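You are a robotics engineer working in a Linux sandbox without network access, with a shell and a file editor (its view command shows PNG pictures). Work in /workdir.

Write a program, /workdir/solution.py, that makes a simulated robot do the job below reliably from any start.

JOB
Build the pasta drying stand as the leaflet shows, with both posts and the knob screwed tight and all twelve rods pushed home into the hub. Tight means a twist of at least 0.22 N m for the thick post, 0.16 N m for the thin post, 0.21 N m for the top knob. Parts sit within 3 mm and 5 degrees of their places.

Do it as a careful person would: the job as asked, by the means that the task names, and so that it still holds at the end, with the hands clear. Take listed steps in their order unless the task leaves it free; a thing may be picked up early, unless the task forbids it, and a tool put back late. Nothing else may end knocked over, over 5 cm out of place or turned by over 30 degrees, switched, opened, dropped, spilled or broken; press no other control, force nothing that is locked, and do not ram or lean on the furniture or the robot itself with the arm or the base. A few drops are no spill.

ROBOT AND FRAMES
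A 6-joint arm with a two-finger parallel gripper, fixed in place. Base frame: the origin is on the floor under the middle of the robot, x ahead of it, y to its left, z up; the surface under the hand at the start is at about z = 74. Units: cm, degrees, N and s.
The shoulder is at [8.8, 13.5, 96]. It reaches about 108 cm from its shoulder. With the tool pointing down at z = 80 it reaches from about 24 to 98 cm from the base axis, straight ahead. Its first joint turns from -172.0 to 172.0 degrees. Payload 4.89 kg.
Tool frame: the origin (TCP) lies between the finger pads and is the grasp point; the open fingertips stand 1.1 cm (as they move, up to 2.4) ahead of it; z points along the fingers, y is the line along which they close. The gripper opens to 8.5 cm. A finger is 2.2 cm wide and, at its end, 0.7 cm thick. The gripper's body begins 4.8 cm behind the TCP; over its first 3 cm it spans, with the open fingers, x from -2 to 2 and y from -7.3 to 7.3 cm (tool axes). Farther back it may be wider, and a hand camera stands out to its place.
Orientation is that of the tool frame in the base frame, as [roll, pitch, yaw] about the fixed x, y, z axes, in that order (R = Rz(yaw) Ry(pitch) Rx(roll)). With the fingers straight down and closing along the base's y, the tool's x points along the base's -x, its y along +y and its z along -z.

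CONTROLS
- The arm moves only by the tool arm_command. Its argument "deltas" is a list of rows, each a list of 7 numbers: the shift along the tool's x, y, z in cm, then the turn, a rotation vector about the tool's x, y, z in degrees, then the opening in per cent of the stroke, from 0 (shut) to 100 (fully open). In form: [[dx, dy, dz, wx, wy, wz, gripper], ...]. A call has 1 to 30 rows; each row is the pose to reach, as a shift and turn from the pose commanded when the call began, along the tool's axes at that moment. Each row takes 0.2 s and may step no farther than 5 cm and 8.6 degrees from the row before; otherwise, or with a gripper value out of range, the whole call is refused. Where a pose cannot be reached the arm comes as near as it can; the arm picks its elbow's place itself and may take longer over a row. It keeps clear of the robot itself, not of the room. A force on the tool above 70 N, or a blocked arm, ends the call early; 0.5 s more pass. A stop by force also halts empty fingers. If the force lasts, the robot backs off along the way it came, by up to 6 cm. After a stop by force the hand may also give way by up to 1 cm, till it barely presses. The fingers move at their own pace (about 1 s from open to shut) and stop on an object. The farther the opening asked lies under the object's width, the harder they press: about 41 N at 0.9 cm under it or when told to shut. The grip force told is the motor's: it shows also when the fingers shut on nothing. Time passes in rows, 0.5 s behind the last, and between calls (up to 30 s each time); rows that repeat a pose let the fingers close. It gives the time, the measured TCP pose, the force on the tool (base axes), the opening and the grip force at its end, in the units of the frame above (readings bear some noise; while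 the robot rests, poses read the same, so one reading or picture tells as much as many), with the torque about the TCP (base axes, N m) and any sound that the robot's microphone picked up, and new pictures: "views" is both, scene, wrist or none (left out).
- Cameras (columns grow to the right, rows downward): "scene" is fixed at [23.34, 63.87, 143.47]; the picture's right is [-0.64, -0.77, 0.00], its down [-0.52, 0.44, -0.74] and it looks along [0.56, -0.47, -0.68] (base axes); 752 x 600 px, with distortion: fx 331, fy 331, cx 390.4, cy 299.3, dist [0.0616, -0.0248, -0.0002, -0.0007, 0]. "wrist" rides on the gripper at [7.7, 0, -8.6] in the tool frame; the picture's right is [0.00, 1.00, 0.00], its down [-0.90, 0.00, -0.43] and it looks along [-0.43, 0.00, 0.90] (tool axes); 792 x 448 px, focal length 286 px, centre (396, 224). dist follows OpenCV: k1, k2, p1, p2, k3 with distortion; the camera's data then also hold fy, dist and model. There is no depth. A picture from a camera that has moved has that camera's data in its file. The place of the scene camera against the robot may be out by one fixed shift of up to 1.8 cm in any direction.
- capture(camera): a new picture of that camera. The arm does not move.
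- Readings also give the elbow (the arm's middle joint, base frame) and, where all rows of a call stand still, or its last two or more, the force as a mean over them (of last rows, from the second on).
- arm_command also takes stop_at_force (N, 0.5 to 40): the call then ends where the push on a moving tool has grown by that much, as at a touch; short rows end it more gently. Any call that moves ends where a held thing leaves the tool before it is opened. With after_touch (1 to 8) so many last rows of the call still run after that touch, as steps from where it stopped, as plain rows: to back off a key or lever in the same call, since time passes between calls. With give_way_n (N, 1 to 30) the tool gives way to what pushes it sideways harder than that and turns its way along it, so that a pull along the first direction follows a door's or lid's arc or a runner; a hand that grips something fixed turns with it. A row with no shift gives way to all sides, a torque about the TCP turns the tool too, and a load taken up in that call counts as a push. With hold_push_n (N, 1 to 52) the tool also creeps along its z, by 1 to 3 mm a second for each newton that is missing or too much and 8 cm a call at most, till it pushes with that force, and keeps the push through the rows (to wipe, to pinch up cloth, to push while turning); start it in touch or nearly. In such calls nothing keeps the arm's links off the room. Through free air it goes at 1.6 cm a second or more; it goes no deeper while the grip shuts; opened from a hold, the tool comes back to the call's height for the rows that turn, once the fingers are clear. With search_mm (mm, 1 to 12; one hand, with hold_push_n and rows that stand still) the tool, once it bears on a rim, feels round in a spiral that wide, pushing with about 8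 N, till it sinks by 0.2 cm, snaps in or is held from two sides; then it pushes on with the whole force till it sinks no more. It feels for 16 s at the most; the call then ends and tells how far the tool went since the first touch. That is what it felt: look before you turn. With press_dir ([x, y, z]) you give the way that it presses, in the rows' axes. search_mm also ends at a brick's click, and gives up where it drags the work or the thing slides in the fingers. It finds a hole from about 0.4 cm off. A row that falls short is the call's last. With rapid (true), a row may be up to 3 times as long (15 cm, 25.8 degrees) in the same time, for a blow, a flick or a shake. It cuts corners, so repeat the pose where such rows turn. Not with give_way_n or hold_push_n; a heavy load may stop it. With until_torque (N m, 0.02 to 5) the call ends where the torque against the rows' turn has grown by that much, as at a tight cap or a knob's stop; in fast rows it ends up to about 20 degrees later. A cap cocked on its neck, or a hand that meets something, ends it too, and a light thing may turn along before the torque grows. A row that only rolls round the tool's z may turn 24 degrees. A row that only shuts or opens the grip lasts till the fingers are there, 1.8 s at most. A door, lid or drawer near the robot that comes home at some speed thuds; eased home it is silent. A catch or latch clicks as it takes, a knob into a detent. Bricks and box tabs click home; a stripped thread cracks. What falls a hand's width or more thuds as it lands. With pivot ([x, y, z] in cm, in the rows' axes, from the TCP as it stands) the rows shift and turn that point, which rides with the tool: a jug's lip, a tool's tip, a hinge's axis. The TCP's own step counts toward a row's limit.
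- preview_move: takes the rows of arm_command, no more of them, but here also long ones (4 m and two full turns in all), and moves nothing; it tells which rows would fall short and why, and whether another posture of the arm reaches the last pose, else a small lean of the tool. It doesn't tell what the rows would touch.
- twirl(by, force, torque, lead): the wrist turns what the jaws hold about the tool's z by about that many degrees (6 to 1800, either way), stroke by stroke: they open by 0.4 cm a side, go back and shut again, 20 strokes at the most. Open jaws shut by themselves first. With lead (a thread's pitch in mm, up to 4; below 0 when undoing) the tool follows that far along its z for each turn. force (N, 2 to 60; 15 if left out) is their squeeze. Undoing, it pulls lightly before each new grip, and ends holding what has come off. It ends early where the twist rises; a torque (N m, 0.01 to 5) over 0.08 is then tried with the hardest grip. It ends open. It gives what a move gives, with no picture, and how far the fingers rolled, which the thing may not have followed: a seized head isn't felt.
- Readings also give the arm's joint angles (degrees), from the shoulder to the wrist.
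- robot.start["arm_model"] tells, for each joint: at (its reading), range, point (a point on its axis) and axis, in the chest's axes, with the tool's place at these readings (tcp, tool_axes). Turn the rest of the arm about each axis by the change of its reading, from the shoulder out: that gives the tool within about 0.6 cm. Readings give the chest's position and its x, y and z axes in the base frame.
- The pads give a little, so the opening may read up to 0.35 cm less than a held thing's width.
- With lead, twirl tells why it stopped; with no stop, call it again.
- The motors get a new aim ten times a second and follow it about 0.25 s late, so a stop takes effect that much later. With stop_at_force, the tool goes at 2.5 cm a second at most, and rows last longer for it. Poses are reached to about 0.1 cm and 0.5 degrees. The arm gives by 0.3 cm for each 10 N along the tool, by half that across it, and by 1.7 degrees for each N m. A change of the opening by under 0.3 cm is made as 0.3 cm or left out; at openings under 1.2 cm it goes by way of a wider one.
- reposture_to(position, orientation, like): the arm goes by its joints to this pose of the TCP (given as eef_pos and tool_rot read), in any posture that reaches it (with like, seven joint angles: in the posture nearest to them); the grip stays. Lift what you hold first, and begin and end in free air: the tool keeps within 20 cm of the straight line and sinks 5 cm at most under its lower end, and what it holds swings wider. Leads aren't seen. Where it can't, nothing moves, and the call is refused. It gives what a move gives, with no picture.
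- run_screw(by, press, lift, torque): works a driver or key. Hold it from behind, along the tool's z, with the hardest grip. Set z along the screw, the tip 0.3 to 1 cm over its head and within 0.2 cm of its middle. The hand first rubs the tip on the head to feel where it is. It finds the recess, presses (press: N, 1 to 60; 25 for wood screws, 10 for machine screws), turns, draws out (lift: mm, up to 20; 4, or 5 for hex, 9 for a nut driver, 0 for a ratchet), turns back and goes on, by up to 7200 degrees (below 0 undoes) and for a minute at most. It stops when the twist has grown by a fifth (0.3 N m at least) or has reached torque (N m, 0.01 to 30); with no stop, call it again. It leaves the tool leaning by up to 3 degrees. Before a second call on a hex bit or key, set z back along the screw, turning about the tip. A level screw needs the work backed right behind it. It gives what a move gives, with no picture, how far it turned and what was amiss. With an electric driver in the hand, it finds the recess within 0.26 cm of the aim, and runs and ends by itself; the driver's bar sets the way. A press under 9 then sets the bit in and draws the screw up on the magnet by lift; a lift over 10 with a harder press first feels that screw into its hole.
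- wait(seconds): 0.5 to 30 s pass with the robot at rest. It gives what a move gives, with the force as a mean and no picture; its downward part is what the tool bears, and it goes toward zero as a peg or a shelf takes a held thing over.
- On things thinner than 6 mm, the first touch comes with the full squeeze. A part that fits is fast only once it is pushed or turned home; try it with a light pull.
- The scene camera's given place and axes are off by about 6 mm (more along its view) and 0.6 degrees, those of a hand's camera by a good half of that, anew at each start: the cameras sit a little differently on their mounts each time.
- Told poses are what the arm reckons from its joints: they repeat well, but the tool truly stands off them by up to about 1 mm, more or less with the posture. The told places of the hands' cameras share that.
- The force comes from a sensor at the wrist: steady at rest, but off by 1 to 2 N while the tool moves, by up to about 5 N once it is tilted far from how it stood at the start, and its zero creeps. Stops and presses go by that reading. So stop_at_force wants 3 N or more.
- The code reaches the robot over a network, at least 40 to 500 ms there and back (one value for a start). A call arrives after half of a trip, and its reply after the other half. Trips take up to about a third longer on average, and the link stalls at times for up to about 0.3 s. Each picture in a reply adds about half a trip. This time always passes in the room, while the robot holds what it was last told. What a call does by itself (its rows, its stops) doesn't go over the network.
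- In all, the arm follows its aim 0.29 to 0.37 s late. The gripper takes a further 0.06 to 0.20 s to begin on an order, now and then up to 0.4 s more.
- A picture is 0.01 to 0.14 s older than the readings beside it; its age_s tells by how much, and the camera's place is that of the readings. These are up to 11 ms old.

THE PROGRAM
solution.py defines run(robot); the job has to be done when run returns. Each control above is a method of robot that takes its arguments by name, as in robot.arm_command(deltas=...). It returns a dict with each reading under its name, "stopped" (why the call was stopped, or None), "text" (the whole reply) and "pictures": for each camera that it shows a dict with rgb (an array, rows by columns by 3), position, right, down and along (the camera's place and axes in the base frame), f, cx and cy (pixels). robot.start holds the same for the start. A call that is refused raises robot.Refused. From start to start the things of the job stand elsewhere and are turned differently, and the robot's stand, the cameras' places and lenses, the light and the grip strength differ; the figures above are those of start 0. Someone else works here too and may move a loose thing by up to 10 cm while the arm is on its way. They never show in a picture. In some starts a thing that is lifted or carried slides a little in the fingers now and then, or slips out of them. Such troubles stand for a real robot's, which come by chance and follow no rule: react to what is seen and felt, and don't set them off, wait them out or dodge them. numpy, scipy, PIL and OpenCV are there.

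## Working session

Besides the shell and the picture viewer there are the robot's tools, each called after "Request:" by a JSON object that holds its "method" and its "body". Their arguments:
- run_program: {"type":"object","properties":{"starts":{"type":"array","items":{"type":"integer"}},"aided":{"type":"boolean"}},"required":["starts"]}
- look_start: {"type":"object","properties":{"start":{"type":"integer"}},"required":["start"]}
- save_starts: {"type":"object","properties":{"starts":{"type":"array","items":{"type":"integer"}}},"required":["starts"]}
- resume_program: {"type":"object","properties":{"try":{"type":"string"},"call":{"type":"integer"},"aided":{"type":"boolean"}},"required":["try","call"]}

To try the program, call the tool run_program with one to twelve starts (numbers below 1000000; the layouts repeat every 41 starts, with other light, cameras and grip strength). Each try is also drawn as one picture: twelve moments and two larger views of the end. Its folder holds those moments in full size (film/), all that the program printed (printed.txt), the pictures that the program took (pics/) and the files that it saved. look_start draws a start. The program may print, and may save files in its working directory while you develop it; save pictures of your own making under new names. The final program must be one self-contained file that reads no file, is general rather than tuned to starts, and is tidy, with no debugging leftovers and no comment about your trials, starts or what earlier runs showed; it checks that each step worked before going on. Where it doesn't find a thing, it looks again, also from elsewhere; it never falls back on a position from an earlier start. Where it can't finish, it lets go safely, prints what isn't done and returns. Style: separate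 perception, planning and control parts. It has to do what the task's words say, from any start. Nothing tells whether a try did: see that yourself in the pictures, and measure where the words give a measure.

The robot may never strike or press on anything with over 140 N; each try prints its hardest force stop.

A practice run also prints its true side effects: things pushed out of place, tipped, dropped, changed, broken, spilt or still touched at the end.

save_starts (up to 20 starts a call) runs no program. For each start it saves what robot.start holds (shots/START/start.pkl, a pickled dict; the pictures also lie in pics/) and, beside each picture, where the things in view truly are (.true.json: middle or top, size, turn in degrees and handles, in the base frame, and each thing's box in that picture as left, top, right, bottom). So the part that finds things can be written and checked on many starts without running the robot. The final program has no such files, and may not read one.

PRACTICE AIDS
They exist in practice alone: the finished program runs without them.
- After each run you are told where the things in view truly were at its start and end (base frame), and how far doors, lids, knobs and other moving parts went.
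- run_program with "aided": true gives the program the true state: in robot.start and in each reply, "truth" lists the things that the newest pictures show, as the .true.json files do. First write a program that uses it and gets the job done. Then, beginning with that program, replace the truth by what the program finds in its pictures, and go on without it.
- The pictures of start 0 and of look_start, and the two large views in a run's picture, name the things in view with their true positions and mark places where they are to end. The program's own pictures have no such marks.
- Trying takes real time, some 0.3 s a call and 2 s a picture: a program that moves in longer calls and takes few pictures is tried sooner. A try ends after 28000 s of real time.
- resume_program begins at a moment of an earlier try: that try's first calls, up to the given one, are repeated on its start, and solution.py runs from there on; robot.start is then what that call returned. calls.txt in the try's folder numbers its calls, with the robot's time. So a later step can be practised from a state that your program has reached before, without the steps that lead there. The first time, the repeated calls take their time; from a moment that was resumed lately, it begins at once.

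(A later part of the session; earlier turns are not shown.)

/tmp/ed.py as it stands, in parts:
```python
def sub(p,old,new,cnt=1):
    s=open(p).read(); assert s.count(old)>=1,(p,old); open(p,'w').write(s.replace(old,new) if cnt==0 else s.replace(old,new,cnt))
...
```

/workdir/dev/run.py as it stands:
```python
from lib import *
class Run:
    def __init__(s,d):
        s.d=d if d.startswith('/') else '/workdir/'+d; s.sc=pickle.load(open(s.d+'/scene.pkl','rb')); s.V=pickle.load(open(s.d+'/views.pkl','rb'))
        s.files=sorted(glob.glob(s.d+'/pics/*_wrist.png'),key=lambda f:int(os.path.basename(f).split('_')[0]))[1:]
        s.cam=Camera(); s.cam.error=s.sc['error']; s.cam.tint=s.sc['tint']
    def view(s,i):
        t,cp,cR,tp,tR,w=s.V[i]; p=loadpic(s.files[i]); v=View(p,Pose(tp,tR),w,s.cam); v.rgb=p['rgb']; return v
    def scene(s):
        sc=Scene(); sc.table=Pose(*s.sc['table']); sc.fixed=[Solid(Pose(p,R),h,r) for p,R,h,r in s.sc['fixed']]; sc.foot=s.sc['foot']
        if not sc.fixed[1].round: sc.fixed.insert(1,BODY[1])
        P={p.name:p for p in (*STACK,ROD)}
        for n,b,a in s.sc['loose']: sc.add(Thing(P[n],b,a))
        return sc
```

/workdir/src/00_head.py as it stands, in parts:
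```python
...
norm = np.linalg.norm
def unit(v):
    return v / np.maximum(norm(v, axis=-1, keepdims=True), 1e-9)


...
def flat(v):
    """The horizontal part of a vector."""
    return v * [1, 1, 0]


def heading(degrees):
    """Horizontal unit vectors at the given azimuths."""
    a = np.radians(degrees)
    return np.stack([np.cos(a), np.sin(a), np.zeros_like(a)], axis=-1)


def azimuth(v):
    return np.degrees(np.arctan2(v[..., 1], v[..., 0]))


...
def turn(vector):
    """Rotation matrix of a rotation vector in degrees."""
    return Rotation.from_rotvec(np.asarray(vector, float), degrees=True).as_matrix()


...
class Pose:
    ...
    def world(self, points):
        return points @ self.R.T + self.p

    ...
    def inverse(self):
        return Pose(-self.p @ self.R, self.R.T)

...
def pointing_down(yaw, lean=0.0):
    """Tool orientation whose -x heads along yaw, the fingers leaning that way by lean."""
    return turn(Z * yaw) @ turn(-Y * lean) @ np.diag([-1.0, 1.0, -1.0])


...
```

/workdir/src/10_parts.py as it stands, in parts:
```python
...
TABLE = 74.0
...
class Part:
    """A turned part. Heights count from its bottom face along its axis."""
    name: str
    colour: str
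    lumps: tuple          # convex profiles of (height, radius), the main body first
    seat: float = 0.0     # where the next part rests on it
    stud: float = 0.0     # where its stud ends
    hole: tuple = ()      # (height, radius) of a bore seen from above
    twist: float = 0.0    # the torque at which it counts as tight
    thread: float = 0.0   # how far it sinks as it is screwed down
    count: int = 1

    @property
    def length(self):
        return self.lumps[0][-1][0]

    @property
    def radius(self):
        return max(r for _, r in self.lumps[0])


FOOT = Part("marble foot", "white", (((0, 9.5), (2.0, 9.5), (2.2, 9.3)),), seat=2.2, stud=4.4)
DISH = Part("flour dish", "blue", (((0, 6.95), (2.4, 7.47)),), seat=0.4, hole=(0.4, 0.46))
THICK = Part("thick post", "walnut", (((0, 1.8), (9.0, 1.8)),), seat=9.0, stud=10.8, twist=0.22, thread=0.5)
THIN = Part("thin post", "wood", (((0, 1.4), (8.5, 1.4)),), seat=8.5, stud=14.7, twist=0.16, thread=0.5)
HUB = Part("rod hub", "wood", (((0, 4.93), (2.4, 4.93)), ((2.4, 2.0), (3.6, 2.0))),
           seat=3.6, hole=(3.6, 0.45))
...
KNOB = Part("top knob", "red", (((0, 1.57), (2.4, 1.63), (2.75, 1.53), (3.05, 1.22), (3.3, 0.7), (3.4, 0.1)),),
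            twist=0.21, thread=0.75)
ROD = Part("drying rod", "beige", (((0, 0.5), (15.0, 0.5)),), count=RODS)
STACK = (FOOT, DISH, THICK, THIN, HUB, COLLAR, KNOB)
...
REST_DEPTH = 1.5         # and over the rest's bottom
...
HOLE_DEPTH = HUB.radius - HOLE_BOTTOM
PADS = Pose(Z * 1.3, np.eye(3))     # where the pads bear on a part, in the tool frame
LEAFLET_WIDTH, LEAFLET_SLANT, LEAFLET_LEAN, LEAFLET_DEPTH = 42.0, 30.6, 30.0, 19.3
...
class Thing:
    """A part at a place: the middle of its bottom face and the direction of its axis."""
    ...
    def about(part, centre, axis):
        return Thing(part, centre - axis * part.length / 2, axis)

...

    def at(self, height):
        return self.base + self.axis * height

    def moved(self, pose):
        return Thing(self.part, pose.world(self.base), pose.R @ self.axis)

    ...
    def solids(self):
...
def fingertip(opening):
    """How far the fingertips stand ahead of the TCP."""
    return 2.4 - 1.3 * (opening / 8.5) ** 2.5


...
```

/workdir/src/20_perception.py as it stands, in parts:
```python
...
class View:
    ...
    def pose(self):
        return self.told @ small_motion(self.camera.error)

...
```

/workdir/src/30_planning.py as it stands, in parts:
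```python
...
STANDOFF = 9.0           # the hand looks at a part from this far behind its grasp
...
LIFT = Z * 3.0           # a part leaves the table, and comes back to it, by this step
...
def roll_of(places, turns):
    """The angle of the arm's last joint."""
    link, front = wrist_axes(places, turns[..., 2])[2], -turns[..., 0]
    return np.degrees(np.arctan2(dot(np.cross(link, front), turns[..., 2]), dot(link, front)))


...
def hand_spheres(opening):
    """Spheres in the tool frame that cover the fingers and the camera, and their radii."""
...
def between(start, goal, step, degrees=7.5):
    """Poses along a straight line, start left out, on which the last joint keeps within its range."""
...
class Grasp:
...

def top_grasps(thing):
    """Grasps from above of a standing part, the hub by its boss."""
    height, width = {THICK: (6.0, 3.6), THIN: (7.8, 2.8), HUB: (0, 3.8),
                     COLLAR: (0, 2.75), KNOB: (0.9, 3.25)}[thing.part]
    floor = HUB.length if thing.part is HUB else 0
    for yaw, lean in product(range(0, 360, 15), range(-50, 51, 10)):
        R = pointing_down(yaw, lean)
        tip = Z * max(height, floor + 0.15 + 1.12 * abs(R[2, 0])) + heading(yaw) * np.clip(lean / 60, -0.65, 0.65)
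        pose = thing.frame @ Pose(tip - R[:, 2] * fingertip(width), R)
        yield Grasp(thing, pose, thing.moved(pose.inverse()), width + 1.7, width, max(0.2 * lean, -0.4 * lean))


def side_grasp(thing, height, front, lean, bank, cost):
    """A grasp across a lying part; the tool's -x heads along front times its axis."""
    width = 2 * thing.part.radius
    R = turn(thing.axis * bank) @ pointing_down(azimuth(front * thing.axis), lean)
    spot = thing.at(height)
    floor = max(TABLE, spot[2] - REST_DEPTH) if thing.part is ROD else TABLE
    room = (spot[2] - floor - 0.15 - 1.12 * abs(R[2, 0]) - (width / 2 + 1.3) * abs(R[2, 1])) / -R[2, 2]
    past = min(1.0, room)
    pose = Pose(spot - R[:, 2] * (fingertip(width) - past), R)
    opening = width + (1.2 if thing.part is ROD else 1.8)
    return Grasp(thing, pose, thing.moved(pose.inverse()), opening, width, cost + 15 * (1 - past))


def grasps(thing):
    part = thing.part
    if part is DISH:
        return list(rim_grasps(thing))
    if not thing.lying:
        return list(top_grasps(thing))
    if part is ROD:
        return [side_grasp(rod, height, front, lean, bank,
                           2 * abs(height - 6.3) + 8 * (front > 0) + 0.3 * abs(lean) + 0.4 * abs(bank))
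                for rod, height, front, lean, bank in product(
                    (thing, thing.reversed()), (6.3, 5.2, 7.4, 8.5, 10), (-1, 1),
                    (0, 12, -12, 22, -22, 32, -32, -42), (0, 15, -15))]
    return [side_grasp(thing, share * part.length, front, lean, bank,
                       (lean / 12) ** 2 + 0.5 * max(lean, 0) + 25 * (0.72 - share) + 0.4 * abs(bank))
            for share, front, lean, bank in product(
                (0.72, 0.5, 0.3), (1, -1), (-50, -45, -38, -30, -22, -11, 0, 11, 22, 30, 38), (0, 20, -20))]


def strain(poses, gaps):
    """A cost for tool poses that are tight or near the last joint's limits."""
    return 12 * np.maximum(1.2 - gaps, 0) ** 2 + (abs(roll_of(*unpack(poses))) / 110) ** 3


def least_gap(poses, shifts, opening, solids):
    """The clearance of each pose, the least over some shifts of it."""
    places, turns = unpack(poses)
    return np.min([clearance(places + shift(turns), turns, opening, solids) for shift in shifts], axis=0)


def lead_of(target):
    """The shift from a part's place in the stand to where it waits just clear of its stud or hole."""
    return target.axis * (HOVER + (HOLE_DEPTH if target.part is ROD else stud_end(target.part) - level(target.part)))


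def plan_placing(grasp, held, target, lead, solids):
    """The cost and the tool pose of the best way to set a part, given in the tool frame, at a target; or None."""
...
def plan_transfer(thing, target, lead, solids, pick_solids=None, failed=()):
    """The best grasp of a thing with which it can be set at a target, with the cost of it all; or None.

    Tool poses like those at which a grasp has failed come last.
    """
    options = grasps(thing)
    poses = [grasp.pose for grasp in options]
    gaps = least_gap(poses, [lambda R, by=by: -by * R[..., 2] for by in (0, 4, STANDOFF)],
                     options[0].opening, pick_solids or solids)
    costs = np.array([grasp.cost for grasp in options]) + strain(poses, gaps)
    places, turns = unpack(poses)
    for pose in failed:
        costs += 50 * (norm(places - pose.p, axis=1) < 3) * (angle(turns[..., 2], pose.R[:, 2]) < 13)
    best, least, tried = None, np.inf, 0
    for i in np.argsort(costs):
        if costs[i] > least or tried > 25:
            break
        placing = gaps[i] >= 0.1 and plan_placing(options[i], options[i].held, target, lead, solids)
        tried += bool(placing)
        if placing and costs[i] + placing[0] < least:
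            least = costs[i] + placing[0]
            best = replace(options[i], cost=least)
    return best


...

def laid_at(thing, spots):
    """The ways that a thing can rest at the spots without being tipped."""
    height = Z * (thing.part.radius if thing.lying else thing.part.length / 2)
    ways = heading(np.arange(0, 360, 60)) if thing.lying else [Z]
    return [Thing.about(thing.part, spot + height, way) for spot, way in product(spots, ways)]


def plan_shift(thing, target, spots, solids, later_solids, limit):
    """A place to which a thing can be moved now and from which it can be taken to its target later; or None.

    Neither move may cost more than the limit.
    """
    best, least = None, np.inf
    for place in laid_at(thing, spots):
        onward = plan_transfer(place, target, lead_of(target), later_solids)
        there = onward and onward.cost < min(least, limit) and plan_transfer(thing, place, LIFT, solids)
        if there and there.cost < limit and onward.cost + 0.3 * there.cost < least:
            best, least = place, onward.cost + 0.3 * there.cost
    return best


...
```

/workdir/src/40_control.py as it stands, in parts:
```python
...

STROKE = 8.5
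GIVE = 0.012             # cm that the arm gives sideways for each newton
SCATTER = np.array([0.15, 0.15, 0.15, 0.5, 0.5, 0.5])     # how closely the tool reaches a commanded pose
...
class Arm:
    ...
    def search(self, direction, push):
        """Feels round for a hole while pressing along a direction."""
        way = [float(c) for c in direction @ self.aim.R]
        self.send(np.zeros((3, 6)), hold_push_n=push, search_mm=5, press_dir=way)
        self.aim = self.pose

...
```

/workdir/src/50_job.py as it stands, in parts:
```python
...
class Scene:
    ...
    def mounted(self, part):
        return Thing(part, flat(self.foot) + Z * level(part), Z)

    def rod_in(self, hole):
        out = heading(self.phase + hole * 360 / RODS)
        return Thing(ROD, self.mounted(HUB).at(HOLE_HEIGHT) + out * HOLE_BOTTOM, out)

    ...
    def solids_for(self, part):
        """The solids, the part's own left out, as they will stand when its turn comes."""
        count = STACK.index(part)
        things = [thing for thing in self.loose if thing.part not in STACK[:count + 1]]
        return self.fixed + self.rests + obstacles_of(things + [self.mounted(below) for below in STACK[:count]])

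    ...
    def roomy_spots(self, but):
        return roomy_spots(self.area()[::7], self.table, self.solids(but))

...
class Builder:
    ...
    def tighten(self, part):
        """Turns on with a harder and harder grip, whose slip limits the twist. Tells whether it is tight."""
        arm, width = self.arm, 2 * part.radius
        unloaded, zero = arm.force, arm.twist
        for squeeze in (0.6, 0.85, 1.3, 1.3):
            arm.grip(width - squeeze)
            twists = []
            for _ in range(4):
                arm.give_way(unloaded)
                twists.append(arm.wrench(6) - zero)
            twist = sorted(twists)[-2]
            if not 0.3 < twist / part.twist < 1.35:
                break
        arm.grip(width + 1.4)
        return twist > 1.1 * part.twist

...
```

```bash
cd /workdir/dev; grep -E 'phase|push az' ../runs/040_start55/log.txt | cut -c1-100; cat > t3.py <<'E'
from run import *
r=Run('runs/040_start55'); sc=r.scene()
import re
L=open(r.d+'/log.txt').read()
sc.phase=float(re.search(r'phase (\S+)',L)[1]); sc.foot=np.array([69.05,-24.5,74])
sc.loose=[]; sc.built=list(STACK); sc.tight={THICK,THIN,KNOB}
hole=int(round((55-sc.phase)/30))%12; sc.filled=set(range(12))-{hole}
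rod=Thing.about(ROD,np.array([79.78,-2.53,74.5]),heading(np.array(84.)))
tg=sc.rod_in(hole); ops=grasps(rod); poses=[g.pose for g in ops]
gaps=least_gap(poses,[lambda R,by=by:-by*R[...,2] for by in (0,4,STANDOFF)],ops[0].opening,sc.solids(rests=False))
costs=np.array([g.cost for g in ops])+strain(poses,gaps)
keys=list(product((1,-1),(6.3,5.2,7.4,8.5,10),(-1,1),(0,12,-12,22,-22,32,-32,-42),(0,15,-15)))
for i in np.argsort(costs)[:25]:
    p=plan_placing(ops[i],ops[i].held,tg,lead_of(tg),sc.solids())
    print(keys[i],'%.1f %.1f gap %.2f'%(ops[i].cost,costs[i],gaps[i]),p and round(p[0],1))
g=plan_transfer(rod,tg,lead_of(tg),sc.solids(),sc.solids(rests=False)); print(g.cost,g.pose.p,g.pose.R[:,2])
E
python3 t3.py
```

```text
  phase -5.05 [69.,-24.55,74.]
  push az -35 bank 23 front 1 True [0.02,-0.03,0.03]
  push az -65 bank -0 front 1 True [0.03,-0.03,0.08]
  push az -5 bank -0 front 1 True [0.07,0.03,0.06]
  push az -95 bank -0 front 1 True [-0.07,-0.,0.21]
  push az -125 bank 0 front 1 True [-0.11,-0.03,0.13]
  push az 25 bank 0 front 1 True [0.08,0.03,0.]
  push az -155 bank -0 front 1 True [-0.08,-0.04,0.01]
  push az 175 bank 0 front 1 True [-0.07,-0.01,0.03]
  push az 145 bank 0 front 1 True [-0.04,-0.01,0.01]
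  push az 115 bank 0 front 1 True [-0.02,0.03,0.07]
  push az 85 bank -0 front 1 True [0.04,-0.1,0.02]
(1, 6.3, -1, 0, 15) 22.8 23.2 gap 1.30 1.3
(-1, 6.3, -1, 0, -15) 22.8 23.4 gap 1.51 3.3
(1, 7.4, -1, 0, 15) 25.0 25.4 gap 1.40 1.4
(-1, 5.2, -1, 0, -15) 25.0 25.6 gap 1.62 3.2
(-1, 7.4, -1, 0, -15) 25.0 25.7 gap 1.41 3.3
(1, 5.2, -1, 0, 15) 25.0 26.8 gap 0.86 1.3
(1, 8.5, -1, 0, 15) 27.2 27.7 gap 1.50 1.4
(1, 6.3, -1, 12, 15) 30.0 30.5 gap 1.41 2.5
(-1, 6.3, -1, -12, -15) 30.0 30.6 gap 1.60 4.1
(1, 10, -1, 0, 15) 30.2 30.7 gap 1.64 1.4
(-1, 6.3, 1, 0, -15) 30.8 31.3 gap 1.51 2.6
(-1, 5.2, -1, -32, 0) 31.1 32.6 gap 0.91 None
(1, 5.2, -1, 12, 15) 32.2 32.7 gap 1.27 2.4
(1, 7.4, -1, 12, 15) 32.2 32.7 gap 1.52 2.5
(-1, 5.2, -1, -12, -15) 32.2 32.8 gap 1.68 4.1
(-1, 7.4, -1, -12, -15) 32.2 32.8 gap 1.53 4.1
(-1, 7.4, 1, 0, -15) 33.0 33.5 gap 1.41 2.6
(-1, 5.2, 1, 0, -15) 33.0 33.5 gap 1.62 2.7
(-1, 8.5, -1, 0, -15) 27.2 33.6 gap 0.51 3.4
(1, 7.4, 1, 0, 15) 33.0 33.7 gap 1.39 0.9
(1, 8.5, -1, 12, 15) 34.4 34.9 gap 1.59 2.5
(-1, 8.5, -1, -12, -15) 34.4 35.0 gap 1.43 4.2
(-1, 8.5, 1, 0, -15) 35.2 35.6 gap 1.32 2.6
(1, 8.5, 1, 0, 15) 35.2 35.8 gap 1.50 0.9
(-1, 6.3, -1, -42, 0) 35.7 36.0 gap 3.06 None
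24.573034020755532 [80.3  -3.79 76.93] [-0.26  0.03 -0.97]
```

```bash
cd /workdir; cp -r src dev/src_v6; cat dev/ed.py; cat dev/dry.py; cat dev/dry2.py; cat dev/t2.py; cat dev/replay.py | head -50; grep -n -A14 '>> tighten thick' runs/040_start48/log.txt | cut -c1-170
```

```text
def sub(p,old,new,cnt=1):
    s=open(p).read(); assert s.count(old)>=1,(p,old); open(p,'w').write(s.replace(old,new) if cnt==0 else s.replace(old,new,cnt))
def between(p,a,b,new):
    s=open(p).read(); i=s.index(a); j=s.index(b,i) if b else len(s); open(p,'w').write(s[:i]+new+s[j:])
"""planning-only dry run of the whole job on recorded scenes"""
import sys; from run import *
import lib
G=lib.__dict__
class FakeRobot:
    class Refused(Exception): pass
    start=dict(eef_pos=[55,0,116],tool_rot=[180,0,180],grip_width=8.5)
class FA(Arm):
    def __init__(s): s.robot=FakeRobot; s.aim=overview(-20,55); s.opening=8.5; s.w=8.5; s.rows=0; s.b=None
    pose=property(lambda s:s.aim); width=property(lambda s:s.b.load.grasp.width if s.b.load else max(s.opening,0)); roll=property(lambda s:float(roll_of(s.aim.p,s.aim.R)))
    def send(s,rows,**o):
        s.rows+=len(rows); s.aim=s.aim@small_motion(np.array(rows[-1],float)); return True
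    reply=dict(stopped=None)
    def look(s):
        v=View.__new__(View); v.hand=[]; v.tool=s.aim; return v
STAT={}
for nm in('detour','ramble'):
    def mk(nm,f):
        def w(*a):
            t=time.time(); r=f(*a); k=nm+str(a[2].keywords['near'])+('+' if r else '-'); STAT[k]=STAT.get(k,0)+1; return r
        return w
    G[nm]=mk(nm,G[nm])
def dry(sc,phase,verbose=False):
    b=Builder.__new__(Builder); b.scene=sc; b.arm=a=FA(); a.b=b; b.load=None; b.hole=None; b.failed=[]; notes=[]
    def take(t,pl=None):
        g=b.plan(t,pl)
        if g is None: raise Stuck('no grasp '+t.part.name)
        if pl: notes.append('shift %s %s>%s c%.0f l%.0f b%.0f'%(t.part.name,t.centre[:2].round(0),pl.centre[:2].round(0),g.cost,-np.degrees(np.arcsin(g.pose.R[2,0])),np.degrees(np.arcsin(g.pose.R[2,1]))))
        elif g.cost>(36 if t.lying else 20): notes.append('%s c%.0f'%(t.part.name,g.cost))
        b.go(backed_off(g.pose,STANDOFF),g.opening); a.aim=g.pose; sc.forget(t); b.load=Load(g,g.held,g.held,1,g.held); a.opening=0
    b.take=take; pick=b.pick
    def place():
        t=b.target(b.load.now.part); p=b.hover(t,lead_of(t)); a.aim=p; b.release(); return p
    step=''
    try:
        for part in STACK[1:]:
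            if part is THICK:
                for q in STACK[2:]:
                    step='handy '+q.name
                    if sc.all(q): b.make_handy(q)
            if not sc.all(part): notes.append('no '+part.name); sc.built.append(part); continue
            step=part.name; b.make_handy(part); pick(sc.all(part)[0]); place(); sc.built.append(part)
            if part.twist:
                step+=' screw'; w=2*part.radius; p=sc.mounted(part).at(part.length+{THICK:.2,THIN:2.1,KNOB:-.6}[part]); st=Pose(p,rolled(p,-Z,np.array(-160.)))
                bf=way_out(st,w+1.4,sc.solids())
                if bf is None: raise Stuck('no way in')
                if abs(bf.p[2]-p[2])<1: notes.append(part.name+' sideways')
                b.go(bf,w+1.4); a.aim=Pose(p,rolled(p,-Z,np.array(np.random.uniform(-46,26)))); sc.tight.add(part)
                if way_out(a.aim,w+1.4,sc.solids()) is None: notes.append('no way out')
                b.draw_back()
            step=part.name+' inspect'; n=len(b.look_closely(sc.mounted(part).centre,18+1.5*part.radius,2,leans=(25,35,10),apart=30))
            if n<2: notes.append(step+' %d'%n)
        step='holes'; n=len(b.look_closely(sc.mounted(HUB).centre,22,2,leans=(30,40),apart=30)); sc.phase=phase
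        if n<2: notes.append(step+' %d'%n)
        for i in range(len(sc.all(ROD))):
            step='rod %d'%i; pick(b.choose_rod()); ld=b.load; p=place(); sc.filled.add(b.hole)
            bank=np.degrees(np.arcsin(p.R[2,1]))
            if abs(bank)>3 or ld.now.axis[0]<0: notes.append('h%d b%.0f%s'%(b.hole,bank,'F'*int(ld.now.axis[0]<0)))
        step='final'; n=len(b.look_closely(sc.mounted(HUB).centre,30,3))
        if n<3: notes.append(step+' %d'%n)
        b.withdraw()
    except (Stuck,Mishap) as e: notes.append('FAILED at %s: %s'%(step,e))
    return notes,a.rows
if __name__=='__main__':
    from t2 import allruns; A=allruns()
    for k in sys.argv[1:]:
        STAT.clear(); t0=time.time(); r=Run(A[int(k)]); n,rows=dry(r.scene(),np.random.uniform(-15,15)); print(k,'%.0fs'%(time.time()-t0),rows,{k:v for k,v in STAT.items() if k[0]=='r'} or '',*n,sep='; ',flush=True)
"""rods only, for several hub phases"""
from dry import *
from t2 import allruns
def rods(sc,phase):
    b=Builder.__new__(Builder); b.scene=sc; b.arm=a=FA(); a.b=b; b.load=None; b.hole=None; b.failed=[]; notes=[]
    sc.built=list(STACK); sc.tight=set(STACK); sc.loose=sc.all(ROD); sc.phase=phase
    try:
        for i in range(len(sc.loose)):
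            t0=time.time(); t=b.choose_rod(); g=b.plan(t); b.go(backed_off(g.pose,STANDOFF),g.opening); a.aim=g.pose; sc.forget(t); b.load=Load(g,g.held,g.held,1,g.held); a.opening=0
            a.aim=a.aim.shifted(LIFT); T=b.target(ROD); p=b.hover(T,lead_of(T)); a.aim=p; b.release(); sc.filled.add(b.hole)
            if g.cost>22 or time.time()-t0>5: notes.append('%d:c%.0f h%.0f l%.0f b%.0f %.0fs'%(i,g.cost,abs(g.held.base@g.held.axis),np.degrees(np.arcsin(g.held.axis[2])),np.degrees(np.arcsin(p.R[2,1])),time.time()-t0))
        n=len(b.look_closely(sc.mounted(HUB).centre,30,3))
        if n<3: notes.append('final %d'%n)
    except (Stuck,Mishap) as e: notes.append('FAILED at %d: %s'%(i,e))
    return notes
if __name__=='__main__':
    A=allruns()
    for k in sys.argv[1:]:
        for ph in (0,7.5,15,22.5):
            sc=Run(A[int(k)]).scene(); print(k,ph,*rods(sc,azimuth(sc.foot-BASE_AXIS)+ph),sep='; ',flush=True)
from run import *
def allruns():
    D={}
    for d in sorted(glob.glob('/workdir/runs/0[23]*_start*/scene.pkl')):
        if d.split('/')[-2]>='023': D[int(d.split('start')[1].split('/')[0])%41]=os.path.dirname(d)
    return dict(sorted(D.items()))
if __name__=='__main__':
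  for k,d in allruns().items():
    sc=Run(d).scene(); out=[]
    for part in STACK[1:]:
        if not sc.all(part): out.append('?'); continue
        t=sc.all(part)[0]; tg=sc.mounted(part); sol=sc.solids(t); g=plan_transfer(t,tg,lead_of(tg),sol)
        if g is None: out.append('%s NONE'%part.name[:5])
        else:
            gap=least_gap([g.pose],[lambda R, by=by: -by * R[..., 2] for by in (0, 4, STANDOFF)],g.opening,sol)[0]
            out.append('%.0f/l%.0f b%.0f%s'%(g.cost,-np.degrees(np.arcsin(g.pose.R[2,0])),np.degrees(np.arcsin(g.pose.R[2,1])),' g%.1f'%gap if gap<1 else ''))
        sc.forget(t); sc.built.append(part); sc.tight.add(part)
    print(k,' | '.join(out).replace(' b0','').replace(' b-0','').replace('/l0','').replace('/l-0',''),flush=True)
from lib import *
import resource
def replay(d,upto=None):
    """returns views, scene after leaflet + foot"""
    d='/workdir/'+d; V=pickle.load(open(d+'/views.pkl','rb'))
    files=sorted(glob.glob(d+'/pics/*_wrist.png'),key=lambda f:int(os.path.basename(f).split('_')[0]))[1:]
    cam=Camera()
    def view(i):
        t,cp,cR,tp,tR,w=V[i]; p=loadpic(files[i]); v=View(p,Pose(tp,tR),w,cam); v.rgb=p['rgb']; return v
    views=[view(0)]; cam.tint=views[0].table[1:]
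    views+=[view(i) for i in (1,2)]
    sc=Scene(); mid=find_table(views,V[0][3]).p
    views+=[view(i) for i in (3,4,5)]; sc.set_table(find_table(views,mid))
    views+=[view(i) for i in (6,7,8,9)]
    leaf=find_leaflet(views,sc.area()[::4]); sc.fixed+=leaflet_solids(leaf)
    close=[view(i) for i in (10,11,12)]
    foot=candidates(views,FOOT,sc.area()[::3],FOOT.length/2,False,sc.fixed,2)[0]
    for some in (close,close+views): foot,=calibrate(cam,some,[foot],sc.fixed)
    sc.foot=foot.base
    return views+close,sc,leaf,view
def mem(): return resource.getrusage(resource.RUSAGE_SELF).ru_maxrss/1024
if __name__=='__main__':
    views,sc,leaf,_=replay(sys.argv[1]); print('mem',mem(),leaf.p,azimuth(leaf.R[:,0]))
    for part in (ROD,*STACK[1:]):
        t=time.process_time(); f=find_parts(views,part,sc.area(rests=False),sc.screens(part),RODS if part is ROD else 1)
        for x in f: sc.add(x)
        print(part.name,len(f),[x.centre for x in f[:1]],'cpu %.1f mem %.0f'%(time.process_time()-t,mem()))
133:>> tighten thick post
134- c69 t220 tighten/grip 2 [52.92,-30.59,85.33] e [0.02,-0.01,-0.03] er [-0.3,-0.2,-5.2] q7 -70 F [-1.,2.6,0.7] Tz -0.02 w 3.56 23.4  
135- c70 t221 tighten/give_way 2 [52.92,-30.59,85.33] e [0.03,-0.04,-0.03] er [-0.3,-0.2,-5.2] q7 -70 F [0.3,-0.5,0.1] Tz 0.02 w 3.56 23.2  
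136- c71 t223 tighten/wrench 3 [52.92,-30.6,85.33] e [0.03,-0.05,-0.03] er [-0.2,-0.2,-5.2] q7 -64 F [0.,-0.6,0.5] Tz 0.04 w 3.56 23.0  
137- c72 t224 tighten/wrench 3 [52.93,-30.6,85.32] e [0.04,-0.05,-0.04] er [-0.2,-0.1,-5.5] q7 -58 F [-0.6,-0.1,0.4] Tz 0.15 w 3.56 23.7  
138- c73 t226 tighten/wrench 3 [52.93,-30.61,85.32] e [0.04,-0.06,-0.04] er [-0.2,-0.1,-5.6] q7 -53 F [-0.6,-0.4,0.5] Tz 0.32 w 3.56 23.0  
139- c74 t227 tighten/wrench 3 [52.94,-30.62,85.32] e [0.05,-0.07,-0.04] er [-0.2,-0.1,-5.8] q7 -47 F [0.1,-0.7,0.2] Tz 0.42 w 3.56 22.9  
140- c75 t228 tighten/grip 2 [52.95,-30.62,85.32] e [0.06,-0.07,-0.04] er [-0.2,-0.2,-5.6] q7 -47 F [0.6,-1.6,0.2] Tz 0.07 w 3.56 37.9  
141- c76 t230 tighten/wrench 3 [52.97,-30.63,85.32] e [0.08,-0.08,-0.04] er [-0.2,-0.2,-6.2] q7 -41 F [0.6,-1.,0.1] Tz 0.63 w 3.59 37.6  
142- c77 t231 tighten/wrench 3 [52.91,-30.63,85.32] e [0.02,-0.08,-0.04] er [-0.2,-0.3,-5.6] q7 -35 F [1.2,-1.2,0.3] Tz 0.39 w 3.56 37.8  
143- c78 t233 tighten/wrench 3 [52.93,-30.64,85.32] e [0.04,-0.09,-0.04] er [-0.,0.,-6.2] q7 -29 F [-0.1,-0.9,0.] Tz 0.69 w 3.56 37.8  
144- c79 t234 tighten/wrench 3 [52.96,-30.66,85.32] e [0.07,-0.11,-0.04] er [-0.,0.1,-6.3] q7 -23 F [0.5,-1.2,0.3] Tz 0.65 w 3.59 37.8  
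145- c80 t236 tighten/grip 2 [52.93,-30.56,85.32] e [0.04,-0.01,-0.04] er [-0.,0.1,-5.2] q7 -22 F [-0.2,-0.6,0.] Tz 0.02 w 5.04 0.1  
146- c81 t238 draw_back/travel 4 [52.91,-30.52,90.39] e [0.03,0.01,0.03] er [-0.,0.1,-5.2] q7 -22 F [-0.2,-0.4,-0.4] Tz 0.0 w 5.04 0.1  
147->> inspect thick post
```

```bash
cd /workdir; cat > dev/t4.py <<'E'
import glob,re,numpy as np
T={'thick':.22,'thin':.16,'top':.21}
for k in T:
    rows=[]
    for f in sorted(glob.glob('/workdir/runs/0[34]*/log.txt')):
        if f.split('/')[-2]<'034': continue
        L=open(f).read()
        for m in re.finditer(r'>> tighten %s.*\n((?: c.*\n)+)'%k,L):
            tw=[float(x) for x in re.findall(r'wrench.*Tz (\S+)',m[1])]
            z=float(re.findall(r'Tz (\S+)',L[:m.start()])[-1])
            rows.append((np.array(tw)-z)/T[k])
    print(k,len(rows))
    for r in rows:
        if len(r)>4 or sorted(r)[-2]<1.45: print('  ',' '.join('%.1f'%x+(' |' if i%4==3 else '') for i,x in enumerate(r)))
E
python3 dev/t4.py | head -120
```

```text
thick 65
   0.8 1.2 1.7 1.3 | 1.8 2.0 2.8 1.9 |
   0.6 1.2 1.1 0.6 | 1.6 1.4 0.8 1.5 |
   1.3 1.3 1.4 1.4 |
   1.0 0.3 0.1 0.2 |
   0.4 0.1 0.1 0.1 |
   1.2 1.4 1.6 1.2 |
   0.7 0.1 0.1 0.1 |
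   1.0 0.2 0.3 0.2 |
   1.2 1.2 1.7 1.1 | 1.6 2.4 2.2 1.6 |
   0.5 0.0 0.1 0.1 |
   0.1 0.1 0.1 0.1 |
   1.5 1.4 0.9 1.4 |
   0.0 0.1 0.1 0.0 |
   0.0 0.2 0.0 0.2 |
   1.2 0.9 1.0 1.2 | 1.5 1.7 2.0 1.5 |
   1.1 1.0 1.7 1.0 | 1.0 1.8 1.2 1.0 | 1.7 1.3 0.9 1.7 |
   1.0 1.6 1.1 0.9 | 2.6 2.1 1.3 2.3 |
   0.2 0.2 0.2 0.2 |
   1.1 0.0 0.1 0.1 |
   1.4 1.0 1.6 1.4 |
   0.2 0.1 0.1 0.1 |
   1.1 1.6 1.2 1.0 | 2.4 1.7 1.4 2.2 |
   0.7 1.3 2.2 1.4 |
   1.1 0.9 1.5 1.0 | 1.5 2.4 1.9 1.4 |
   1.1 1.0 1.7 1.2 | 1.7 2.4 2.1 1.3 |
   1.0 1.4 1.8 1.3 |
   1.1 1.3 1.0 1.0 | 1.8 1.3 1.5 2.2 |
   0.2 0.8 1.4 1.2 | 1.4 2.3 1.9 1.4 |
   0.9 1.4 0.9 1.0 | 2.0 1.2 1.2 1.8 |
   0.5 0.2 0.1 0.2 |
   1.0 0.1 0.2 0.1 |
   0.7 0.1 0.1 0.1 |
   0.0 0.5 1.3 1.7 | 2.7 1.6 3.0 2.8 |
   1.0 1.7 1.4 1.1 |
   1.0 1.6 1.3 0.8 | 2.0 2.5 2.0 1.7 |
   0.3 -0.0 0.0 0.1 |
   1.1 1.2 1.6 1.3 | 1.8 2.2 2.7 2.0 |
   0.7 1.3 1.6 1.0 | 1.4 2.0 1.9 1.4 |
   1.0 1.0 1.4 1.3 | 1.4 1.4 2.1 1.5 |
   1.1 1.5 1.4 1.2 |
thin 50
   1.0 1.2 1.6 1.0 | 1.6 1.1 2.1 2.5 |
   0.9 1.3 1.4 1.1 | 1.2 1.6 1.8 1.6 |
   0.6 1.0 1.3 1.6 | 1.9 2.4 2.6 1.9 |
   0.8 1.2 1.6 1.3 | 1.8 1.8 2.1 2.5 |
   1.2 1.2 0.8 1.2 | 1.8 2.1 2.1 1.6 |
   1.3 0.9 1.7 1.2 | 1.9 1.5 2.2 2.0 |
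   1.0 1.3 1.6 1.2 | 1.8 1.4 1.7 2.3 |
   0.9 1.3 1.4 1.8 |
   0.6 1.1 1.2 1.1 | 1.9 1.4 1.3 1.9 |
   1.3 0.8 1.4 1.2 | 2.1 1.4 2.1 2.1 |
   1.2 1.3 1.1 0.8 | 1.6 1.8 2.1 1.8 |
   0.8 1.2 1.3 1.6 | 1.7 2.1 2.5 1.8 |
   0.6 1.4 1.4 1.6 |
   1.5 1.2 1.0 1.4 |
   1.0 1.3 1.1 0.9 | 1.7 1.6 2.2 1.9 |
   0.9 1.2 1.4 1.2 | 1.8 1.7 1.2 1.9 |
top 43
   1.1 1.1 0.9 1.3 | 1.9 1.4 1.3 1.4 |
   1.0 1.3 1.0 0.9 | 1.0 1.0 0.8 1.1 | 1.6 1.4 1.3 1.3 |
   1.2 1.4 1.4 1.1 |
   1.0 1.0 1.2 1.0 | 1.5 1.8 1.3 1.0 |
   0.6 0.7 1.0 1.5 | 1.7 2.1 2.0 1.4 |
   0.9 1.3 1.4 1.1 | 1.9 2.2 2.3 1.6 |
   1.1 1.4 1.5 1.2 |
   1.3 1.5 1.2 1.3 | 1.4 1.0 2.3 2.5 |
   0.9 0.8 0.6 1.0 | 1.2 1.1 1.7 1.6 |
   0.9 0.8 1.0 0.8 | 1.3 1.5 1.0 1.4 |
   1.4 1.4 1.2 1.3 |
   1.4 1.3 1.1 1.1 | 1.1 1.2 1.8 1.6 |
   1.0 0.9 0.8 1.2 | 1.2 1.0 1.3 1.0 | 0.9 0.9 1.2 1.0 | 1.1 1.0 1.2 1.0 |
   0.9 0.9 1.0 1.2 | 1.3 1.0 1.4 1.4 |
   1.1 1.1 1.3 1.0 | 1.8 2.1 2.2 2.0 |
   1.0 1.3 1.4 1.5 |
   1.0 0.9 0.9 1.0 | 1.0 1.0 1.3 1.3 | 2.1 1.1 1.5 1.8 |
   1.4 1.4 1.1 1.1 |
   1.2 1.1 1.2 1.5 | 2.0 2.4 1.7 1.6 |
   0.5 0.9 1.0 1.0 | 1.6 1.7 1.5 1.7 |
   1.4 1.2 0.8 1.1 | 1.7 1.8 1.3 1.8 |
   1.0 1.3 1.3 1.7 | 2.5 2.2 1.6 1.6 |
   1.3 1.4 1.7 1.3 |
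   1.0 0.8 0.8 1.1 | 1.3 1.3 1.9 2.0 |
   1.1 1.4 1.1 1.0 | 1.4 1.8 1.7 1.7 |
   0.6 1.0 1.2 1.1 | 1.3 1.6 1.1 0.8 | 1.8 2.2 2.1 1.6 |
   1.0 0.8 0.9 1.2 | 1.5 1.3 1.2 1.0 | 0.7 1.9 1.5 1.0 |
   1.2 1.0 1.1 1.3 | 1.2 0.9 1.3 1.3 | 1.2 1.9 1.8 1.5 |
   1.2 1.2 0.9 1.3 | 2.0 2.3 1.9 1.8 |
   0.7 1.0 1.3 1.5 | 2.4 1.9 1.4 2.6 |
   1.0 1.1 1.2 1.4 | 1.3 1.3 1.6 1.5 |
   1.0 1.0 0.8 1.2 | 2.0 1.9 1.6 1.6 |
   1.1 1.4 1.4 1.4 |
   1.3 1.3 1.2 1.1 | 1.4 0.7 1.6 1.2 |
   0.9 1.1 1.4 1.5 |
   0.8 1.0 0.8 1.0 | 1.4 1.6 1.2 1.5 |
   0.5 1.0 0.7 1.0 | 1.4 1.5 1.2 1.0 |
   0.4 0.6 0.9 1.3 | 1.5 1.4 1.0 1.8 |
```

```bash
cd /workdir; cat > /tmp/e1.py <<'E'
from ed import *
P='src/30_planning.py'; J='src/50_job.py'; A='src/10_parts.py'; V='src/20_perception.py'
sub(J,"twist = sorted(twists)[-2]","twist = np.mean(sorted(twists)[-2:])")

sub(A,'''    def at(self, height):''','''    @property
    def overturned(self):
        return self.part is HUB and self.axis[2] < 0

    def at(self, height):''')

between(P,'def top_grasps','def top_grasps','''def scoop(yaw, flip, tip, opening):
    """A tool pose, in the hub's frame, that has one finger reach past the rim on the boss's side."""
    out, a = heading(yaw), np.radians(tip)
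    z, x = Z * np.sin(a) - out * np.cos(a), flip * np.cross(Z, out)
    edge, bite = out * HUB.radius + Z * HUB.length, 1.0 if tip else 2.2
    pad = flip * np.cross(z, x) * np.sign(flip * np.cross(z, x)[2])
    return Pose(edge - pad * (opening / 2 - 0.15 * bool(tip)) + z * (bite - fingertip(opening)),
                np.column_stack([x, np.cross(z, x), z]))


def scoop_grasps(hub):
    """Grasps of an overturned hub by its faces. The lower finger tips it up as the hand shuts."""
    for yaw, flip, tip in product(range(0, 360, 10), (1, -1), (10, 20, 28, 33, 38, 43)):
        held = Thing(HUB, np.zeros(3), Z).moved(scoop(yaw, flip, 0, HUB.length).inverse())
        yield Grasp(hub, hub.frame @ scoop(yaw, flip, tip, STROKE), held, STROKE, HUB.length, 0.5 * tip)


''')
sub(P,"    pad = flip * np.cross(z, x) * np.sign(flip * np.cross(z, x)[2])\n","    pad = Z * np.cos(a) + out * np.sin(a)\n")
sub(P,'''    if not thing.lying:
        return list(top_grasps(thing))
''','''    if thing.overturned:
        return list(scoop_grasps(thing))
    if not thing.lying:
        return list(top_grasps(thing))
''')
between(P,'def side_grasp','def grasps','''def side_grasp(thing, height, front, lean, bank, cost):
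    """A grasp across a lying part; the tool's -x heads along front times its axis.

    It is of no use unless the table lets the pads reach past the part's middle.
    """
    width = 2 * thing.part.radius
    R = turn(thing.axis * bank) @ pointing_down(azimuth(front * thing.axis), lean)
    spot = thing.at(height)
    floor = max(TABLE, spot[2] - REST_DEPTH) if thing.part is ROD else TABLE
    room = (spot[2] - floor - 0.15 - 1.12 * abs(R[2, 0]) - (width / 2 + 1.3) * abs(R[2, 1])) / -R[2, 2]
    past = min(1.0, room)
    bite = past * np.cos(np.radians(lean)) + 1.12 * abs(np.sin(np.radians(lean)))
    pose = Pose(spot - R[:, 2] * (fingertip(width) - past), R)
    opening = width + (1.2 if thing.part is ROD else 1.8)
    cost += 15 * (1 - past) if bite > 0.25 else np.inf
    return Grasp(thing, pose, thing.moved(pose.inverse()), opening, width, cost)


''')
sub(P,'''(6.3, 5.2, 7.4, 8.5, 10), (-1, 1),
                    (0, 12, -12, 22, -22, 32, -32, -42), (0, 15, -15))]''','''(6.3, 5.2, 7.4, 8.5, 10, 13), (-1, 1),
                    (0, 12, -12, 22, -22, 32, -32, 42, -42, -52), (0, 15, -15))]''')
sub(P,"        if costs[i] > least or tried > 25:","        if costs[i] >= least or tried > 25:")
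between(P,'def laid_at','def plan_shift','''def laid_at(thing, spots):
    """The ways that a thing can be left at the spots: as it rests now, or an overturned hub righted on its rim."""
    ways = heading(np.arange(0, 360, 60))
    if thing.overturned:
        ways = unit(ways * 0.8 + Z)
    elif not thing.lying:
        ways = [Z]
    heights = [thing.part.radius * norm(flat(way)) + thing.part.length / 2 * way[2] for way in ways]
    return [Thing.about(thing.part, spot + Z * height, way) for spot in spots for way, height in zip(ways, heights)]


''')
sub('src/40_control.py',"STROKE = 8.5\n","")
sub(A,"PADS = Pose","STROKE = 8.5             # the gripper's full opening\nPADS = Pose")
sub(A,"(opening / 8.5)","(opening / STROKE)")
E
PYTHONPATH=dev python3 /tmp/e1.py; cd dev; sed -i "s#runs/0\[23\]\*_start#runs/0[234]*_start#" t2.py; cat > t5.py <<'E'
from run import *
r=Run('runs/039_start10'); sc=r.scene(); sc.built=[FOOT,DISH,THICK,THIN]; sc.tight={THICK,THIN}
sc.loose=[t for t in sc.loose if t.part not in (DISH,THICK,THIN,HUB)]
hub=Thing.about(HUB,sc.foot+[-2.05,-19.06,2.4],-Z); sc.loose.append(hub)
ops=grasps(hub); poses=[g.pose for g in ops]
gaps=least_gap(poses,[lambda R,by=by:-by*R[...,2] for by in (0,4,STANDOFF)],8.5,sc.solids(hub)).reshape(36,2,-1)
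print((gaps>0.1).sum(axis=0))
g=ops[4]; print(g.held.base,g.held.axis, g.pose.p-hub.centre, g.pose.R)
for g in ops[:6]:
    pts,rad=hand_spheres(8.5); print((g.pose.world(pts)[:,2]-rad).min()-74)
t0=time.time(); pl=plan_shift(hub,sc.mounted(HUB),sc.roomy_spots(hub),sc.solids(hub),sc.solids_for(HUB),np.inf); print(pl and (pl.centre,pl.axis),time.time()-t0)
g=plan_transfer(hub,pl,LIFT,sc.solids(hub)); print(g.cost,g.pose.p-hub.centre,g.pose.R[:,2],roll_of(g.pose.p,g.pose.R)); p=plan_placing(g,g.held,pl,LIFT,sc.solids(hub)); print(p[0],p[1].p,p[1].R[:,2],roll_of(p[1].p,p[1].R))
E
python3 t5.py
```

```text
[[0 0 0 0 0 0]
 [0 0 0 0 0 0]]
[0.   1.2  5.07] [ 0. -1.  0.] [ 0.   -2.48  2.09] [[-1.    0.    0.  ]
 [ 0.    0.62  0.79]
 [ 0.    0.79 -0.62]]
-1.926251370038102
-1.175743870542476
-0.5353346711193439
-0.12304529137125542
-0.12487115357170353
-0.1402166915197398
None 7.82729959487915Traceback (most recent call last):
  File "/workdir/dev/t5.py", line 12, in <module>
    g=plan_transfer(hub,pl,LIFT,sc.solids(hub)); print(g.cost,g.pose.p-hub.centre,g.pose.R[:,2],roll_of(g.pose.p,g.pose.R)); p=plan_placing(g,g.held,pl,LIFT,sc.solids(hub)); print(p[0],p[1].p,p[1].R[:,2],roll_of(p[1].p,p[1].R))
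                                                       ^^^^^^
AttributeError: 'NoneType' object has no attribute 'cost'
```

```bash
cd /workdir; cat > /tmp/e1.py <<'E'
from ed import *
P='src/30_planning.py'; J='src/50_job.py'; A='src/10_parts.py'; V='src/20_perception.py'
between(P,'def scoop(','def top_grasps','''def scoop(yaw, flip, tip, bite, opening):
    """A tool pose, in the hub's frame, with a finger reaching by bite past the rim on the boss's side."""
    out, a = heading(yaw), np.radians(tip)
    z, x, pad = Z * np.sin(a) - out * np.cos(a), flip * np.cross(Z, out), Z * np.cos(a) + out * np.sin(a)
    place = out * HUB.radius + Z * HUB.length + pad * (0.15 - opening / 2) + z * (bite - fingertip(opening))
    return Pose(place, np.column_stack([x, np.cross(z, x), z]))


def scoop_grasps(hub):
    """Grasps of an overturned hub by its faces. The lower finger tips it up as the hand shuts."""
    for yaw, flip, tip, bite in product(range(0, 360, 10), (1, -1), (10, 20, 28, 33, 38, 43), (0.6, 1.6)):
        held = Thing(HUB, np.zeros(3), Z).moved(scoop(yaw, flip, 0, bite + 0.3, HUB.length + 0.3).inverse())
        pose = hub.frame @ scoop(yaw, flip, tip, bite, STROKE)
        yield Grasp(hub, pose, held, STROKE, HUB.length, 2 * tip - 10 * bite + 16)


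''')
E
PYTHONPATH=dev python3 /tmp/e1.py; cd dev; sed -i 's/ops\[4\]/ops[8]/; s/ops\[:6\]/ops[:12:2]/' t5.py; python3 t5.py
```

```text
[[ 0  0  0  0  0  0  8  0 12  0 13  0]
 [ 0  0  0  0  0  0  7  0 12  0 13  0]]
[0.   1.2  6.36] [ 0. -1.  0.] [ 0.   -2.8   2.34] [[-1.    0.    0.  ]
 [ 0.    0.62  0.79]
 [ 0.    0.79 -0.62]]
-1.8567920989713258
-1.0389358132122197
-0.34754604600499306
0.09481032263477118
0.12139343655856294
0.13258265250524914
(array([ 29.72, -64.98,  78.02]), array([-0.31, -0.54,  0.78])) 20.761359691619873
94.49862639580007 [-2.   -2.39  2.51] [ 0.54  0.64 -0.54] -43.750403305860736
18.435709378328845 [ 32.2  -60.68  81.99] [-0.39 -0.68 -0.62] -48.069238302656764
```

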